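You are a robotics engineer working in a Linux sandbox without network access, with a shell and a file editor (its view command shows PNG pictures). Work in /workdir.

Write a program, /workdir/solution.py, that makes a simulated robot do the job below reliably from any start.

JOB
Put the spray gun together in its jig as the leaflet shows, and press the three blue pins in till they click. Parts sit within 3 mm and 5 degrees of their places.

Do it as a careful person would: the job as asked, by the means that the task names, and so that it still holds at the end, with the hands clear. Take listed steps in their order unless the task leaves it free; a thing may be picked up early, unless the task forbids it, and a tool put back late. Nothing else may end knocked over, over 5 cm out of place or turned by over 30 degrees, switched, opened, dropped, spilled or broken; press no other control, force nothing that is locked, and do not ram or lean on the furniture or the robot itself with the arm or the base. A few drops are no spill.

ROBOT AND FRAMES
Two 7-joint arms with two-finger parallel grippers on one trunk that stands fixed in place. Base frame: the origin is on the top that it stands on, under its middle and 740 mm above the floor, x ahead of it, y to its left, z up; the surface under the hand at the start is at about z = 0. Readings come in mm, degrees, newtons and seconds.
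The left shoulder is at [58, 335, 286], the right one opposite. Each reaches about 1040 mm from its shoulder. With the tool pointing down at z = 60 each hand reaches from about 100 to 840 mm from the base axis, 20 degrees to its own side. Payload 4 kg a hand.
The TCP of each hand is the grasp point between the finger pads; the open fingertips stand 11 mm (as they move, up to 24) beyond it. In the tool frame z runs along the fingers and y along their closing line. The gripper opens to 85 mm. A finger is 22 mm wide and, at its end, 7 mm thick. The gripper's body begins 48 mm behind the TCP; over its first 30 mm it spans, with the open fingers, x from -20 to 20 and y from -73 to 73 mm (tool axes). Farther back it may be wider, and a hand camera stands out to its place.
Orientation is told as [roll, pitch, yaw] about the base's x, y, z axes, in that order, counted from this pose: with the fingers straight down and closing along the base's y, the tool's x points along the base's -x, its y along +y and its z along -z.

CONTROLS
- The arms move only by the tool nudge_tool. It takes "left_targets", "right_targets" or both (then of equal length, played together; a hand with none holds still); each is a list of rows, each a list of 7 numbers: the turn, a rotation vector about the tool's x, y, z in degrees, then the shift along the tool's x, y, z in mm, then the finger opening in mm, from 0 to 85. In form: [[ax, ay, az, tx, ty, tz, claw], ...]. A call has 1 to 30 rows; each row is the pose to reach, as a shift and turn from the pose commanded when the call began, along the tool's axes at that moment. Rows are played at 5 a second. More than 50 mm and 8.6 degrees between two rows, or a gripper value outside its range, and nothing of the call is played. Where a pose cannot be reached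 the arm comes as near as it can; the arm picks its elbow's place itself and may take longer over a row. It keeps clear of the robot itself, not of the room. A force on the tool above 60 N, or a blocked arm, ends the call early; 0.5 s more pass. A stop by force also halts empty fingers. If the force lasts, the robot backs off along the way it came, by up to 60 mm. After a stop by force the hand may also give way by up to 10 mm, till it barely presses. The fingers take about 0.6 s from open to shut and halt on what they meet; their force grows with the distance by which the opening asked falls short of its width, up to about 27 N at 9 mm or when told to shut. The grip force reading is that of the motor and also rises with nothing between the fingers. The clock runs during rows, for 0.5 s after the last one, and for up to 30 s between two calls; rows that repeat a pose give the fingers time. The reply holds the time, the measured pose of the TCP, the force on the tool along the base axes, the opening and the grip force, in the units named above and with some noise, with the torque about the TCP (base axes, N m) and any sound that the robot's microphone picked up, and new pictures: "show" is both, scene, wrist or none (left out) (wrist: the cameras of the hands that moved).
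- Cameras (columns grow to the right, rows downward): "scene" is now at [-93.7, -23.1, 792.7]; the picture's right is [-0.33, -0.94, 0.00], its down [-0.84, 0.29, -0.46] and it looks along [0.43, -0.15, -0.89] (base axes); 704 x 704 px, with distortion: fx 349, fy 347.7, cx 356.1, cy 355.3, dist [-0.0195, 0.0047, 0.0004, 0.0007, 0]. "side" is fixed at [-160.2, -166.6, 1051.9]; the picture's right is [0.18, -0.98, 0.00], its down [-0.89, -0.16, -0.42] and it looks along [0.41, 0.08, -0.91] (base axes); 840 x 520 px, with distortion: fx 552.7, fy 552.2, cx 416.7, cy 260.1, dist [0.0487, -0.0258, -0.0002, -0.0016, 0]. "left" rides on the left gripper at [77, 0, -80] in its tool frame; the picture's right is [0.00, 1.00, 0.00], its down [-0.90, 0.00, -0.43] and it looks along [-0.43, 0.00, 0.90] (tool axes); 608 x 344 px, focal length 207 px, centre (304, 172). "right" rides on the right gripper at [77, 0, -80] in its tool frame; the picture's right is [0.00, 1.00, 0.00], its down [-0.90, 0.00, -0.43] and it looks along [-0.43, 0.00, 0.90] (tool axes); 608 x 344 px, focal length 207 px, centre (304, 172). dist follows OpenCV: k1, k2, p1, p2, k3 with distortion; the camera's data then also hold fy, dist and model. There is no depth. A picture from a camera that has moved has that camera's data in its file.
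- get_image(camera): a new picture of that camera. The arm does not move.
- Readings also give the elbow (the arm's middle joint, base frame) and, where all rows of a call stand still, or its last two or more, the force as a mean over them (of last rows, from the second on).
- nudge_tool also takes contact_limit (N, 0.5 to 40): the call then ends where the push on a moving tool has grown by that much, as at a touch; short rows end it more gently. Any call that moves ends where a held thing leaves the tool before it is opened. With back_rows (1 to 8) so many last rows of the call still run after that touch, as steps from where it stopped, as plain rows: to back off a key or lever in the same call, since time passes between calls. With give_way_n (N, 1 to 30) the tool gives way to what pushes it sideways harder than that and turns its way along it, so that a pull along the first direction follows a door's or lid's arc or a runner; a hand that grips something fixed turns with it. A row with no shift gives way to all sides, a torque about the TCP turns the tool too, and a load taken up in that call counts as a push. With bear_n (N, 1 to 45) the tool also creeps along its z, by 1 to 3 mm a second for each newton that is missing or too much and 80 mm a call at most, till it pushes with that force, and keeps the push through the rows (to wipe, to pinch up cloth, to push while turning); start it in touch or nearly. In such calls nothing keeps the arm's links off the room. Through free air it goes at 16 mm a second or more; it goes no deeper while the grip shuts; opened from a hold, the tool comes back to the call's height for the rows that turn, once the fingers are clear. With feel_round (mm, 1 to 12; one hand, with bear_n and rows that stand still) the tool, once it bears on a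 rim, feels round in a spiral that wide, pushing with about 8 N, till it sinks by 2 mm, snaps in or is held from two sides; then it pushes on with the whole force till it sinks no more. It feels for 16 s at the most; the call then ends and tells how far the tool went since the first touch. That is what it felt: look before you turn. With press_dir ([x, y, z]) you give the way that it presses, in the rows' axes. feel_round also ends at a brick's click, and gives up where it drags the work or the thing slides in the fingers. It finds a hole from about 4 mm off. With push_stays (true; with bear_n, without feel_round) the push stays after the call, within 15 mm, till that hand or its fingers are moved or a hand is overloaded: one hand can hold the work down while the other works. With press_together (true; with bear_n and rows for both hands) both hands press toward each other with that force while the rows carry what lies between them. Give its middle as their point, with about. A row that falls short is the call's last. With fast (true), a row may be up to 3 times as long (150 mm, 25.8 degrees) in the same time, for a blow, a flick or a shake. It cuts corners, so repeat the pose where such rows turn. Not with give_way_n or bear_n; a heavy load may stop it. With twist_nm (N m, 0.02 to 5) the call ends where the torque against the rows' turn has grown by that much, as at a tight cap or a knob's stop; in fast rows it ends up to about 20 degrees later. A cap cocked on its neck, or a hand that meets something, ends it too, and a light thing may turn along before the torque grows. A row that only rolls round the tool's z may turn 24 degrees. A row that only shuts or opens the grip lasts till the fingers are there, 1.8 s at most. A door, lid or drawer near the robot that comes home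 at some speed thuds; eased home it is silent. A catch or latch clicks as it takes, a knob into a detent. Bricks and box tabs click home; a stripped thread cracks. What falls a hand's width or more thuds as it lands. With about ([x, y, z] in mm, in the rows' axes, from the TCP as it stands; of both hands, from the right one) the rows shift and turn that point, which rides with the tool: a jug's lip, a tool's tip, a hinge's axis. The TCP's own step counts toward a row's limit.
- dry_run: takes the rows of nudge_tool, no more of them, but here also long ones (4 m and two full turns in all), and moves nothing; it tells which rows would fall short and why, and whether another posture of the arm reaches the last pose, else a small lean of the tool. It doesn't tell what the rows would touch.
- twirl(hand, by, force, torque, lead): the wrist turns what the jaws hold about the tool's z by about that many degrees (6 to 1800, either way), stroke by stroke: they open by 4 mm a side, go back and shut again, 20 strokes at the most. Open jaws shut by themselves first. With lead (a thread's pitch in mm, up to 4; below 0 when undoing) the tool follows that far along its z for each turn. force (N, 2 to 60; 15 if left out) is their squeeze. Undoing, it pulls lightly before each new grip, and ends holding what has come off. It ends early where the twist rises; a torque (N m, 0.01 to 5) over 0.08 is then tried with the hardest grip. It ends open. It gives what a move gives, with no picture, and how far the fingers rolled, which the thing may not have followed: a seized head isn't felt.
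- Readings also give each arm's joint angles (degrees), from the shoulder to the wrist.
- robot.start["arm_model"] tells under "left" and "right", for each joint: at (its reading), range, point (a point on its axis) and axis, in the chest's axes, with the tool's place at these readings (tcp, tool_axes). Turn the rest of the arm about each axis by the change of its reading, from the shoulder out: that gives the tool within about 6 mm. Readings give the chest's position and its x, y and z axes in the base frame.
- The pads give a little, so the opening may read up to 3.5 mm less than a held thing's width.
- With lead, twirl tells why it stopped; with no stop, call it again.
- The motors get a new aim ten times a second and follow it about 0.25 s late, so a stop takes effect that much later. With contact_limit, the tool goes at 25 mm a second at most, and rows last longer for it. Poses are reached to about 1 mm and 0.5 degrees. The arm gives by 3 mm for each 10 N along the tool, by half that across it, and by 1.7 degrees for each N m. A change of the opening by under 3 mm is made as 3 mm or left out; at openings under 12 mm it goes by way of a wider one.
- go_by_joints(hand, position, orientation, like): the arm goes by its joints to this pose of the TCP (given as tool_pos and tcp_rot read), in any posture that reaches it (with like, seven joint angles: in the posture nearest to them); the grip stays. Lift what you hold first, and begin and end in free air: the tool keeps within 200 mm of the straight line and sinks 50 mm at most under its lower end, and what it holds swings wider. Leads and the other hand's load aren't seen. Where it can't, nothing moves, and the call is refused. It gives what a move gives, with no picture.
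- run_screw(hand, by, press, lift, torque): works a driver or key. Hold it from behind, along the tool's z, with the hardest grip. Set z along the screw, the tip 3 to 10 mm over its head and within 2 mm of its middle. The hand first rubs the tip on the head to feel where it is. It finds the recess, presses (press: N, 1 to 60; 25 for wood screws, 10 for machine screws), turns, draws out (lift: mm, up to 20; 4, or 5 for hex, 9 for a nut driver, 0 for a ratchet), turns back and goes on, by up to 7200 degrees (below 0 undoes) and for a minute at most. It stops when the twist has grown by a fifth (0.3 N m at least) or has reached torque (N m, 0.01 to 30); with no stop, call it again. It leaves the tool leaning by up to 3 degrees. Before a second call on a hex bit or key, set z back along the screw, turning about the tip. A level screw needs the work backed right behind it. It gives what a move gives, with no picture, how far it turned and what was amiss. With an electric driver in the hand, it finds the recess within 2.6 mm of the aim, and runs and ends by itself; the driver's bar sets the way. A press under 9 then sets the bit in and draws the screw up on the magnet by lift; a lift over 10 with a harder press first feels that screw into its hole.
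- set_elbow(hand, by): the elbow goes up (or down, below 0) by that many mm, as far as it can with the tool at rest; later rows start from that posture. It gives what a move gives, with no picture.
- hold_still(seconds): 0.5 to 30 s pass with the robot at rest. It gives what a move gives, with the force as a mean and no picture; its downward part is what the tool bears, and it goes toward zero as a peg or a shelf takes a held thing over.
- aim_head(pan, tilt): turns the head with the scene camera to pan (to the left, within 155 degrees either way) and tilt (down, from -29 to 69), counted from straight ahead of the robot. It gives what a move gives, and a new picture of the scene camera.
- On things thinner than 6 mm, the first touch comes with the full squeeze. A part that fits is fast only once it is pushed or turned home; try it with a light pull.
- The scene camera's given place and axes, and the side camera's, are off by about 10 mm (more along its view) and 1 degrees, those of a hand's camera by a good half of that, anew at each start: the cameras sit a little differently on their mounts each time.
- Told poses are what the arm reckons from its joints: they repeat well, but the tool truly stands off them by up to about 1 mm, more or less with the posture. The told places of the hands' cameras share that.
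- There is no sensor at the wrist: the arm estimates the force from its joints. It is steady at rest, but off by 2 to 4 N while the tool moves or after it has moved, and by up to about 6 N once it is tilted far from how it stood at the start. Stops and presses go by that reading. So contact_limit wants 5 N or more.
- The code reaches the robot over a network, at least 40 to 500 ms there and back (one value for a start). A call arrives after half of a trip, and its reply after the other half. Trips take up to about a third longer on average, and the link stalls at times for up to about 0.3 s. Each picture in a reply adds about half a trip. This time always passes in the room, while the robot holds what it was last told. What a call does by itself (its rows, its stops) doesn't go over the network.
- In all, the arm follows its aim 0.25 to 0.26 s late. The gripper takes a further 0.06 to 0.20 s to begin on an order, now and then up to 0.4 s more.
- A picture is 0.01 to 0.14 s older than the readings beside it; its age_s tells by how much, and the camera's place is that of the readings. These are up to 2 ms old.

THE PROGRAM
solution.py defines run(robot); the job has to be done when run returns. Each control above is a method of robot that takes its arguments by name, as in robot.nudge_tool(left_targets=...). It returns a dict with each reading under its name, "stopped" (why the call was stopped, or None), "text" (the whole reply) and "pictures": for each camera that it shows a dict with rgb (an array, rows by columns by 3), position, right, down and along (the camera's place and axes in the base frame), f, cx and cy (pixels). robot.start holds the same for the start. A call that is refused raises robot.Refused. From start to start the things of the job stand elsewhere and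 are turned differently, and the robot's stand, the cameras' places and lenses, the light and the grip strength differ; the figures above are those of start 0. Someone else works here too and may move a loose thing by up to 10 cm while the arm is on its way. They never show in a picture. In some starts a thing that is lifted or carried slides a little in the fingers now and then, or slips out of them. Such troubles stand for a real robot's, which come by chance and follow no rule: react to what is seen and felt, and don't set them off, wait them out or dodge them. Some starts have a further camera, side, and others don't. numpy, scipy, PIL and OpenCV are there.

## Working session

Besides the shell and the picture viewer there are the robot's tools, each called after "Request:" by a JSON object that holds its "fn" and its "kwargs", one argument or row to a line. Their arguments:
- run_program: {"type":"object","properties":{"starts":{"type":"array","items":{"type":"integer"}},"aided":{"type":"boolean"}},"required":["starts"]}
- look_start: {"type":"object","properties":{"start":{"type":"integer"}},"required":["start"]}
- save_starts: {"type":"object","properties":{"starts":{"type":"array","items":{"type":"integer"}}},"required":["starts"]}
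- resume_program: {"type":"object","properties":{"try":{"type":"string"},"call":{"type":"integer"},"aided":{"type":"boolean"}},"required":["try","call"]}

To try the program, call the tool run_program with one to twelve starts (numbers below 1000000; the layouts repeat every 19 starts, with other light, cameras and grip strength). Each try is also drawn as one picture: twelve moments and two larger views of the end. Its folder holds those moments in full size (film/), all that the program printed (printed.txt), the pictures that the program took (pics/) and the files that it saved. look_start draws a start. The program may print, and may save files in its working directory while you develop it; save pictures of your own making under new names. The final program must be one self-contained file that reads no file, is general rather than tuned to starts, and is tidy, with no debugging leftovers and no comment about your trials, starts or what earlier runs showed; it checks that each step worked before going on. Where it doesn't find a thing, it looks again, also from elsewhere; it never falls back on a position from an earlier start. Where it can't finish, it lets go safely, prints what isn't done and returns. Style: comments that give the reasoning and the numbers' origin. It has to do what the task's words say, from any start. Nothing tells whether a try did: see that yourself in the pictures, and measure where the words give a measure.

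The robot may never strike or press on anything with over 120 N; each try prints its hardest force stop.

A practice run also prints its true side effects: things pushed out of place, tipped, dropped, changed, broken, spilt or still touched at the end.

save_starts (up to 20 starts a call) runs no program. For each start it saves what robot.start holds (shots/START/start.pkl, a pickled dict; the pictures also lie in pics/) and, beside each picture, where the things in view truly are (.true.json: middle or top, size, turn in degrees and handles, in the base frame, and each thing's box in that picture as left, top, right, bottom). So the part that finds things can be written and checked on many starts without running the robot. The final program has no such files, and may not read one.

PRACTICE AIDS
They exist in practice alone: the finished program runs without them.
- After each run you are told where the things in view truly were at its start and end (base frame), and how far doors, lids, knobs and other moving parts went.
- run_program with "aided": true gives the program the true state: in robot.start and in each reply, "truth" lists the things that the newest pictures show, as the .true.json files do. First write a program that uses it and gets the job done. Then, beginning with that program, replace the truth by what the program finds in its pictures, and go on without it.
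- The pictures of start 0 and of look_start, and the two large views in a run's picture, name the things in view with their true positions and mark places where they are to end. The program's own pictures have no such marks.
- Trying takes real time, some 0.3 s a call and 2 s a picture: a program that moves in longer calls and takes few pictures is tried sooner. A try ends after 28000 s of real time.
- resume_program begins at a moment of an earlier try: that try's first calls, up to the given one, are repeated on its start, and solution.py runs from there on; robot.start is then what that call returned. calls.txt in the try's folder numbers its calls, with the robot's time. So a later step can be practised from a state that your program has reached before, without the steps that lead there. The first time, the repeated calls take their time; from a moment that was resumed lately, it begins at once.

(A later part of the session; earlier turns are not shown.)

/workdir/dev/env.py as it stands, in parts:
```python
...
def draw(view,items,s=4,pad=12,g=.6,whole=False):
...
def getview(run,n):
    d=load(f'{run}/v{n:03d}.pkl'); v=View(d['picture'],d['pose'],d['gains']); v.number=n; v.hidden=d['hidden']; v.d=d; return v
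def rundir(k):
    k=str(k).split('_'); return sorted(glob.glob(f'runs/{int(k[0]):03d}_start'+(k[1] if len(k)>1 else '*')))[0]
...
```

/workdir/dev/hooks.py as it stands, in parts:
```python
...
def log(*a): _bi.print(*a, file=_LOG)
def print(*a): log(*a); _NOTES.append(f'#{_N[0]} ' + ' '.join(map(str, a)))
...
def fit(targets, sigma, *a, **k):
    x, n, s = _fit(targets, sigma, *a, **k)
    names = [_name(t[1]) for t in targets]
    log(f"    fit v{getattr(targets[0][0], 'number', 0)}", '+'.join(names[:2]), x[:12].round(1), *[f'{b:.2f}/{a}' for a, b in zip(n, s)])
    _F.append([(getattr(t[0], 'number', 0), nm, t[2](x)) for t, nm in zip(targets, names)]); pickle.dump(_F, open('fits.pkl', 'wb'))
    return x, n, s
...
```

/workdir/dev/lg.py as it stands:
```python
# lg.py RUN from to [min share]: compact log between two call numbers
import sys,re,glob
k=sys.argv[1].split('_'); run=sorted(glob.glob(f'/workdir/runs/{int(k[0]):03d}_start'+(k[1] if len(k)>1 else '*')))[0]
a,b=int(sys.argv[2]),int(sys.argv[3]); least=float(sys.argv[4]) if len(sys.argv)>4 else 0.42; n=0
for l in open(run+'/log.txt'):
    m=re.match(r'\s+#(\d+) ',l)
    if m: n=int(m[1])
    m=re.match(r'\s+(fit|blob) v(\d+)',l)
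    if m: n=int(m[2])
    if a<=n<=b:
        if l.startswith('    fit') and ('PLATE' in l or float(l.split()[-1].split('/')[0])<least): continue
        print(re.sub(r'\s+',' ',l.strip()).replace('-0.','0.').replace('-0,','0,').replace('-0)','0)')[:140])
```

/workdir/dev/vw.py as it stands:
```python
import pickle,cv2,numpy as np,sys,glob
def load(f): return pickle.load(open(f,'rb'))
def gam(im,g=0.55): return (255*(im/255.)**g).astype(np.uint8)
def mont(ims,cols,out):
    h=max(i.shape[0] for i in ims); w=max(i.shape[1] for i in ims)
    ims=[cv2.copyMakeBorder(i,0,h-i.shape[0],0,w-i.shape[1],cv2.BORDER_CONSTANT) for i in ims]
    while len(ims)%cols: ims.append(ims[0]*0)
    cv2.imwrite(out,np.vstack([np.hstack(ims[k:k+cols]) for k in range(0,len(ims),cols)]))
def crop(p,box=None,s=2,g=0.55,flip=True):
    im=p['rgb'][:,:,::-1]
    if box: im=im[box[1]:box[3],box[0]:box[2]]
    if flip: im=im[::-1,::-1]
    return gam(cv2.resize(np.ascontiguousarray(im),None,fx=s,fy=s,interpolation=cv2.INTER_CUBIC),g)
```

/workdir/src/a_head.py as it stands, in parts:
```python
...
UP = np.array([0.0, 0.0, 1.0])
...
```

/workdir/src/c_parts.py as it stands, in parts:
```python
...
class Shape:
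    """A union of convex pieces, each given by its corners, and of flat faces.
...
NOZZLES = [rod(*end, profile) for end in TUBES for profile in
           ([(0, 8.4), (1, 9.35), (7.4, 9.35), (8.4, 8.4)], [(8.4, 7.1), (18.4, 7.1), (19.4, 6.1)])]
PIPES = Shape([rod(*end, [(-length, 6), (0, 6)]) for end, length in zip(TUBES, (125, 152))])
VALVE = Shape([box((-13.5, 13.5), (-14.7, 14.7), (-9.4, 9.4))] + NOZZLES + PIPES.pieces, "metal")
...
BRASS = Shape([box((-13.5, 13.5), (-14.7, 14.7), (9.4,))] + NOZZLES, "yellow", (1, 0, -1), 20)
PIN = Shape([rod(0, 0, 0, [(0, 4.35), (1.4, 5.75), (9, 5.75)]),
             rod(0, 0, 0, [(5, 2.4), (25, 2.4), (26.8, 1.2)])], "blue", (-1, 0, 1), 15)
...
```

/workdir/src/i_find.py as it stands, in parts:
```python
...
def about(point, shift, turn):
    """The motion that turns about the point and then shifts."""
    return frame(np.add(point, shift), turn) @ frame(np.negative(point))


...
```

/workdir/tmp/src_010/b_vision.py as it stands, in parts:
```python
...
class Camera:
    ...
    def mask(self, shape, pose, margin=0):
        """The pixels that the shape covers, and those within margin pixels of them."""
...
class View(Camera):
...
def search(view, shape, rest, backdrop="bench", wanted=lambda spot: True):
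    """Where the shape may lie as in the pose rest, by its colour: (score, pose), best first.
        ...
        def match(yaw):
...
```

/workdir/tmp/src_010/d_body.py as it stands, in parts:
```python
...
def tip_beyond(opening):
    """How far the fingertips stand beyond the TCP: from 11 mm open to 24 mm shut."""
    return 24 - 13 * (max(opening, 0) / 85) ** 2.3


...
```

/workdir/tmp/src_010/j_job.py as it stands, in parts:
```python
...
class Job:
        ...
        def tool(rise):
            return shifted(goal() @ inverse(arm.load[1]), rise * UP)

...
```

```bash
cd /workdir && cat > dev/t_inhand.py <<'E'
import re,glob,sys,collections
out=collections.defaultdict(list)
for f in sorted(glob.glob(f'runs/{sys.argv[1]}_*/log.txt')):
    L=open(f).read().split('\n'); off=None; first=None
    for i,l in enumerate(L):
        m=re.search(r'off\[(.*?)\]',l)
        if re.match(r'\s+#',l):
            off=[float(x) for x in m[1].split()] if m else None
            if off is None: first=None
            elif first is None: first=off
            go=' go ' in l
        m=re.match(r'\s+fit v(\d+) (\w+)\S* \[(.*?)\] (\S+)',l)
        if m and off and go and m[2] in sys.argv[2:] and len(m[3].split())==6:
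            x=[float(a) for a in m[3].split()]
            nxt=next(k for k in L[i:] if re.match(r'\s+#',k)); o2=re.search(r'off\[(.*?)\]',nxt)
            out[m[2]].append(f"{f[6:8]}_{f[14:-8]}:{m[1]} x{x[0]:+.1f} z{x[2]:+.1f} rx{x[3]:+.1f} ry{x[4]:+.1f} {m[4]} off{off[0]:+.1f},{off[2]:+.1f} {'T' if 'TOUCH' in nxt else ''}")
for k,v in out.items():
    print(k)
    for a in range(0,len(v),2): print('  ',' | '.join(v[a:a+2]))
E
python3 dev/t_inhand.py '01[12]' BRASS COVER TRIGGER CATCH
```

```text
CATCH
   11_0:35 x-0.2 z+0.0 rx+0.0 ry-0.4 0.91/47 off+0.5,-0.3  | 11_1:21 x+0.3 z-0.0 rx+0.1 ry-0.4 0.94/53 off+0.5,+0.2 
   11_2:23 x-0.1 z+0.2 rx-0.1 ry+0.5 0.91/47 off+0.0,-0.6  | 11_3:21 x+0.1 z+0.1 rx-0.1 ry+0.6 0.92/60 off+0.5,+0.2 
   11_4:38 x+0.3 z+0.2 rx+0.1 ry+0.3 0.94/54 off+0.5,-0.2  | 11_5:40 x-0.5 z+0.3 rx-0.0 ry-0.6 0.93/44 off+0.3,-0.7 
   12_10:25 x+0.5 z-0.2 rx-0.0 ry+0.2 0.95/56 off+0.3,-0.7  | 12_11:21 x-0.5 z+0.2 rx+0.1 ry-1.3 0.93/44 off+0.5,-0.1 
   12_12:22 x-0.0 z+0.2 rx-0.0 ry-4.2 0.89/46 off+0.1,+0.1 T | 12_13:44 x-0.0 z+0.2 rx-0.1 ry+0.1 0.92/49 off+0.9,-0.1 
   12_14:39 x+0.1 z+0.2 rx+0.1 ry-0.5 0.91/54 off-0.6,+0.1  | 12_15:21 x+0.2 z+0.1 rx-0.1 ry+0.4 0.90/52 off+1.4,-0.1 
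   12_16:36 x+0.3 z-0.0 rx+0.0 ry-0.2 0.92/49 off+0.9,+0.2  | 12_17:21 x+0.2 z+0.2 rx-0.1 ry+0.4 0.93/55 off+0.6,-0.5 
   12_6:22 x+0.0 z+0.1 rx-0.0 ry-0.2 0.94/47 off+0.8,+0.0  | 12_7:24 x+0.5 z-0.0 rx-0.2 ry+0.4 0.91/55 off+1.1,-0.5 
   12_8:33 x+0.6 z+0.5 rx-0.0 ry+0.4 0.91/46 off+1.9,-0.2  | 12_9:35 x+0.1 z+0.2 rx+0.0 ry-1.1 0.80/44 off+0.3,+0.0 
TRIGGER
   11_0:51 x+0.1 z-1.5 rx-0.5 ry-0.9 1.00/83 off-1.0,-0.8  | 11_1:34 x+0.3 z-0.2 rx-0.2 ry-0.1 0.88/109 off-0.0,-0.3 T
   11_2:37 x-0.0 z+0.1 rx-0.1 ry-1.4 0.97/89 off-0.1,+0.5  | 11_3:52 x-0.0 z-1.0 rx-0.2 ry+0.8 0.97/117 off+0.7,-0.4 
   11_4:51 x+0.1 z-0.4 rx-0.2 ry-1.7 0.95/79 off+0.7,-0.7  | 11_5:56 x-0.1 z-0.1 rx+0.0 ry-0.7 0.74/80 off+0.2,-0.1 
   12_10:38 x+0.0 z+0.3 rx+0.2 ry+0.4 0.99/97 off-0.1,-0.4  | 12_11:35 x-0.9 z-0.2 rx-0.1 ry-1.3 0.99/83 off-1.8,-0.7 
   12_12:66 x-0.3 z+0.1 rx+0.0 ry+0.3 0.79/78 off+0.8,-0.9  | 12_14:53 x-0.9 z-0.8 rx-0.1 ry+1.1 0.85/92 off-0.4,+0.4 
   12_15:34 x-0.0 z+0.4 rx-0.1 ry-0.4 0.98/85 off+0.3,-0.3  | 12_16:52 x-0.7 z+1.1 rx-0.1 ry+0.9 0.98/125 off-1.5,+3.1 
   12_17:45 x+0.2 z+0.1 rx-0.1 ry-1.2 0.93/96 off+0.3,+0.4  | 12_6:35 x+0.1 z-0.1 rx-0.1 ry-1.9 0.95/81 off-0.2,+0.5 
   12_7:37 x+0.4 z+0.3 rx-0.0 ry+0.3 0.98/99 off+0.8,+0.7  | 12_8:46 x-1.5 z-0.1 rx-0.0 ry-0.1 0.96/85 off-2.0,+0.3 
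   12_9:56 x+0.1 z+0.2 rx-0.1 ry-0.5 0.92/99 off+0.0,-0.6 
BRASS
   11_0:79 x+1.1 z-1.0 rx-0.2 ry-0.1 0.83/94 off-0.1,+0.3  | 11_1:61 x+0.7 z-0.7 rx-0.3 ry+1.0 0.83/99 off+0.3,+0.3 
   11_2:63 x+0.5 z-0.8 rx-0.6 ry+0.9 0.84/100 off-0.3,-0.3 T | 11_3:81 x+0.9 z-0.8 rx+0.1 ry+0.6 0.80/89 off+1.5,-0.6 
   11_4:78 x+1.1 z-0.3 rx-0.3 ry+2.4 0.99/76 off+0.0,-0.5  | 11_5:82 x+0.6 z-0.4 rx+0.2 ry+1.8 0.88/98 off-0.3,-0.5 
   12_10:65 x+0.7 z-0.6 rx-0.5 ry+2.3 0.88/92 off+0.2,-0.4  | 12_11:62 x+0.9 z-0.2 rx-0.7 ry+1.6 0.84/122 off+0.2,+0.6 
   12_12:108 x+0.4 z-0.3 rx+0.4 ry+0.0 0.63/106 off+0.4,-0.4  | 12_14:81 x+0.7 z-0.2 rx-1.1 ry+1.5 0.88/85 off+1.1,+0.2 
   12_15:61 x-0.4 z-0.4 rx-0.8 ry-0.2 0.70/92 off-0.1,+0.7  | 12_16:104 x+0.7 z-0.5 rx+0.5 ry+2.2 0.99/83 off+0.9,-0.2 
   12_17:73 x+1.0 z-0.5 rx-0.1 ry+1.5 0.89/88 off-0.3,+0.1  | 12_6:61 x+1.1 z-0.4 rx-1.1 ry+2.3 0.77/84 off-0.2,+0.6 
   12_7:64 x+0.6 z-0.7 rx+0.8 ry+1.7 0.97/80 off+0.0,-0.6  | 12_8:72 x+0.1 z+0.2 rx+3.3 ry-1.4 0.81/95 off-0.1,-4.3 
   12_9:86 x+0.6 z-0.8 rx-1.2 ry+1.6 0.56/101 off+0.1,-0.6 
COVER
   11_0:96 x-0.1 z+0.1 rx+0.1 ry+0.1 0.73/429 off-1.5,+0.0  | 11_1:77 x-0.5 z+0.3 rx+0.4 ry-0.0 0.88/458 off+0.1,-0.3 
   11_2:80 x+0.0 z+0.3 rx+0.2 ry+0.1 0.83/461 off+0.2,-0.4  | 11_3:101 x-0.4 z-0.2 rx+0.1 ry+0.2 0.89/444 off+0.1,-0.7 
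   11_4:111 x-0.7 z+2.7 rx+0.8 ry-4.0 0.74/418 off+0.0,+1.4  | 11_5:97 x+0.3 z+0.0 rx+0.0 ry+0.1 0.52/433 off+0.2,+0.8 
   12_10:88 x-0.4 z-0.3 rx-0.1 ry-0.1 0.84/398 off-0.4,-0.1  | 12_11:80 x+0.2 z+0.4 rx+0.3 ry+0.2 0.67/468 off-0.3,-0.1 
   12_12:125 x-0.3 z+0.5 rx+0.3 ry+0.1 0.54/450 off-0.2,-0.1  | 12_14:104 x-2.0 z+2.4 rx+0.3 ry-7.5 0.55/397 off-1.2,+2.9 
   12_15:76 x-0.4 z-0.1 rx-0.1 ry+0.2 0.68/384 off-0.3,+0.1  | 12_16:123 x-0.5 z-0.0 rx+0.1 ry+0.1 0.70/434 off+0.4,-0.5 
   12_17:92 x-0.6 z+0.0 rx+0.0 ry+0.1 0.71/443 off-0.0,+0.5 T | 12_6:94 x-0.2 z+0.4 rx+0.6 ry+0.0 0.77/411 off-0.6,-0.9 
   12_7:83 x+0.4 z-0.4 rx-0.2 ry+0.1 0.83/449 off-0.6,+0.2 T | 12_8:98 x-0.4 z+0.5 rx+0.5 ry+0.1 0.83/468 off-0.8,+0.2 
   12_9:117 x+0.2 z+0.5 rx-0.0 ry+0.1 0.63/419 off-0.5,+0.4 
```

```bash
cd /workdir && cat > dev/t_v3.py <<'E'
exec(open('dev/env.py').read())
ims=[]
for a in sys.argv[1:]:
    r,n=a.split(':'); v=getview(rundir(r),int(n)); pose=v.d['tool']@v.d['load']; 
    if r=='11_4' or r=='12_6':
        im=draw(v,[(BRASS,pose)],3,pad=14)
    else: im=draw(v,[(PIN,pose)],6,pad=25)
    ims.append(np.ascontiguousarray(im[::-1,::-1]))
mont(ims,len(ims),'tmp/a.png')
E
python3 dev/t_v3.py 11_4:78; cp tmp/a.png tmp/b.png;  python3 dev/t_v3.py 11_0:114 11_0:195 12_15:158
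```

```text
(no output)
```

View /workdir/tmp/b.png

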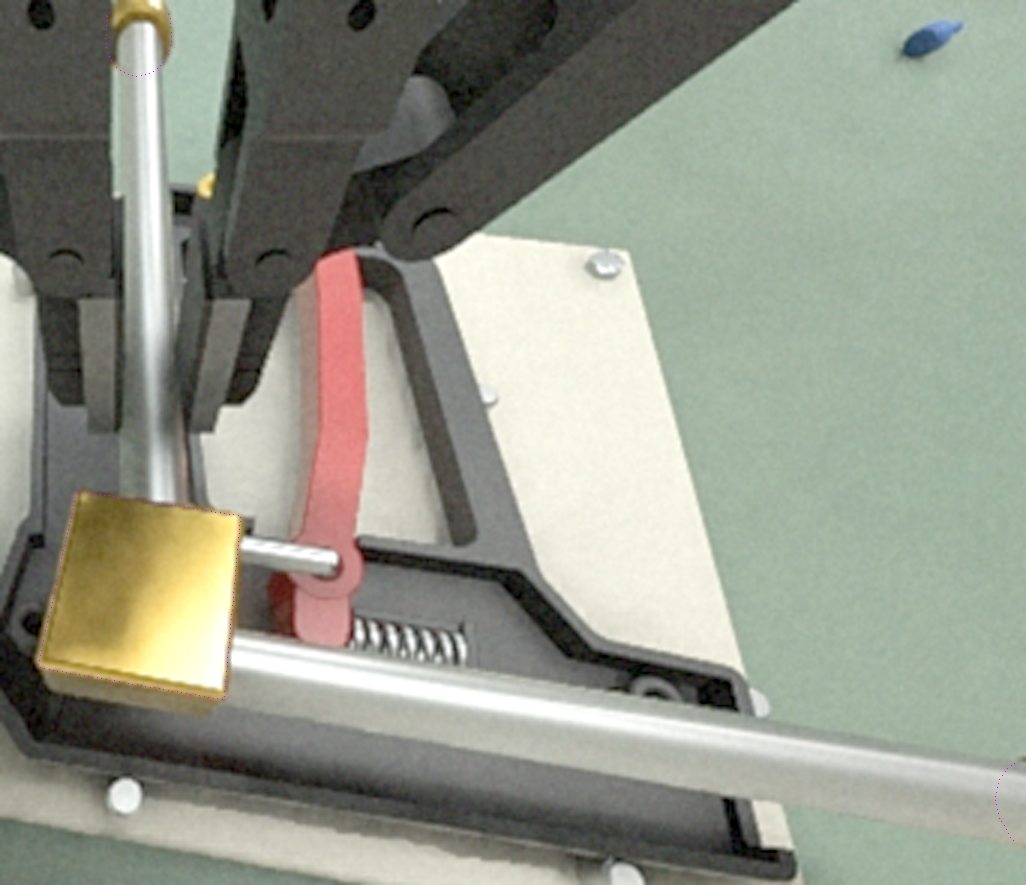

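View /workdir/tmp/a.png

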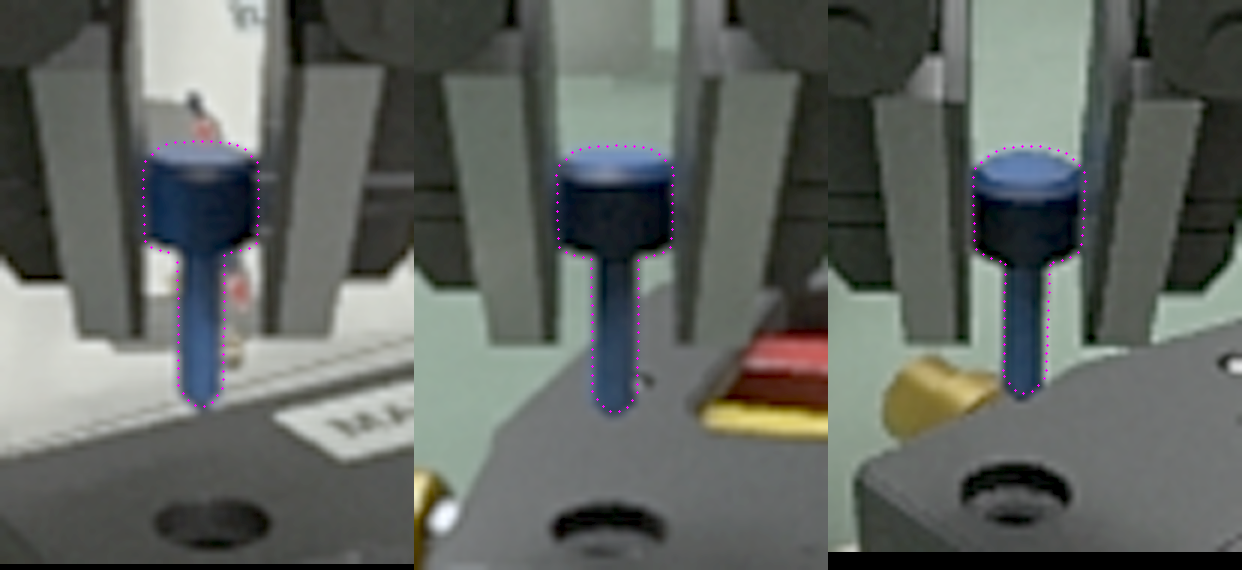

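```bash
cd /workdir && cat > dev/t_v4.py <<'E'
exec(open('dev/env.py').read())
import re
rows=[]
for f in sorted(glob.glob('runs/01[12]_*/log.txt')):
    L=open(f).read(); run=f[:-8]
    m=re.search(r' go [^\n]*off\[[^\n]*\n(?:\s+TRUTH[^\n]*\n)*\s+fit v(\d+) BRASS',L)
    if not m: continue
    v=getview(run,int(m[1])); tool,held=v.d['tool'],v.d['load']; pinch=(tip_beyond(12)-4)*UP
    place=lambda x: tool@about(pinch,x[:3],x[3:])@held
    hb=v.hidden|v.mask(PIPES,tool@held,1); hp=v.hidden|v.mask(Shape([VALVE.pieces[0]]+NOZZLES),tool@held,3)
    out=[]
    for T,sg in(([(v,BRASS,place,hb)],(1,.1,.7,2,3,.5)),([(v,BRASS,place,hb),(v,PIPES,place,hp)],(1,.1,.7,2,3,.5)),([(v,BRASS,place,hb),(v,PIPES,place,hp)],(.3,.3,.7,2,.7,.5))):
        x,n,s=fit(T,sg,(10,7,5,3,2,2)); out.append([x[0],x[2],x[3],x[4],s[-1]])
    rows.append(np.ravel(out))
    if '12_start8' in f: print(f[5:16],rows.pop().round(1))
print(np.mean(rows,0).round(1)); print(np.std(rows,0).round(1)); print(np.abs(rows).max(0).round(1))
E
python3 dev/t_v4.py; python3 dev/lg.py 12_8 69 76 | cut -c1-100
```

```text
012_start8/ [ 0.1  0.2  3.3 -1.4  0.8 -1.1  0.   2.9 -1.8  0.7 -0.8  0.3  2.2 -0.5  0.7]
[ 0.7 -0.5 -0.3  1.3  0.8 -1.3 -0.6 -0.9 -4.9  0.7 -0.6  0.2 -3.3 -0.8  0.6]
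[0.3 0.2 0.6 0.9 0.1 0.5 0.6 3.1 1.5 0.1 0.4 0.7 2.9 0.8 0.1]
[1.1 1.  1.4 2.5 1.  1.9 1.4 5.5 6.7 0.8 1.4 1.3 7.7 2.1 0.9]
#69 210s r nu (421.6,92.3,30.6|182,0,0) gap 11.6 F[0, 2, 0]
#70 213s r nu (421.6,91.7,78.1|182,0,0) gap 11.6 F[0, 2, -3] off[0.1 0. 0.3]
TRUTH gun valve [392, 162, 57, -98, 0]
#71 215s r go (388.6,-141.9,78.6|190,0,0) q[29,30,-1,117,1,33,-21] off[0.1 0.8 -4.3]
TRUTH gun valve [350, -77, 62, -91, 5]
fit v72 BRASS [ 0.1 0.1 0.2 3.3 -1.4 0. ] 0.81/95
#73 220s r nu (386.4,-141.4,42.6|190,3,2) gap 11.2 F[-1, 1, 1] off[0.4 0.1 0.5]
TRUTH gun valve [348, -77, 21, -90, 1]
#74 222s r nu (386.5,-141.6,44.4|190,3,2) gap 17.2 F[-1, 0, 3] off[ 0.4 0.3 3.2]
#75 225s r nu (385.7,-140.0,86.4|190,3,2) gap 85.2 F[1, 0, -1]
fit v76 BRASS [ 0.1 0.7 0.6 0.3 0.4 0.2] 0.90/118
sits valve True
===== cover at call 76
```

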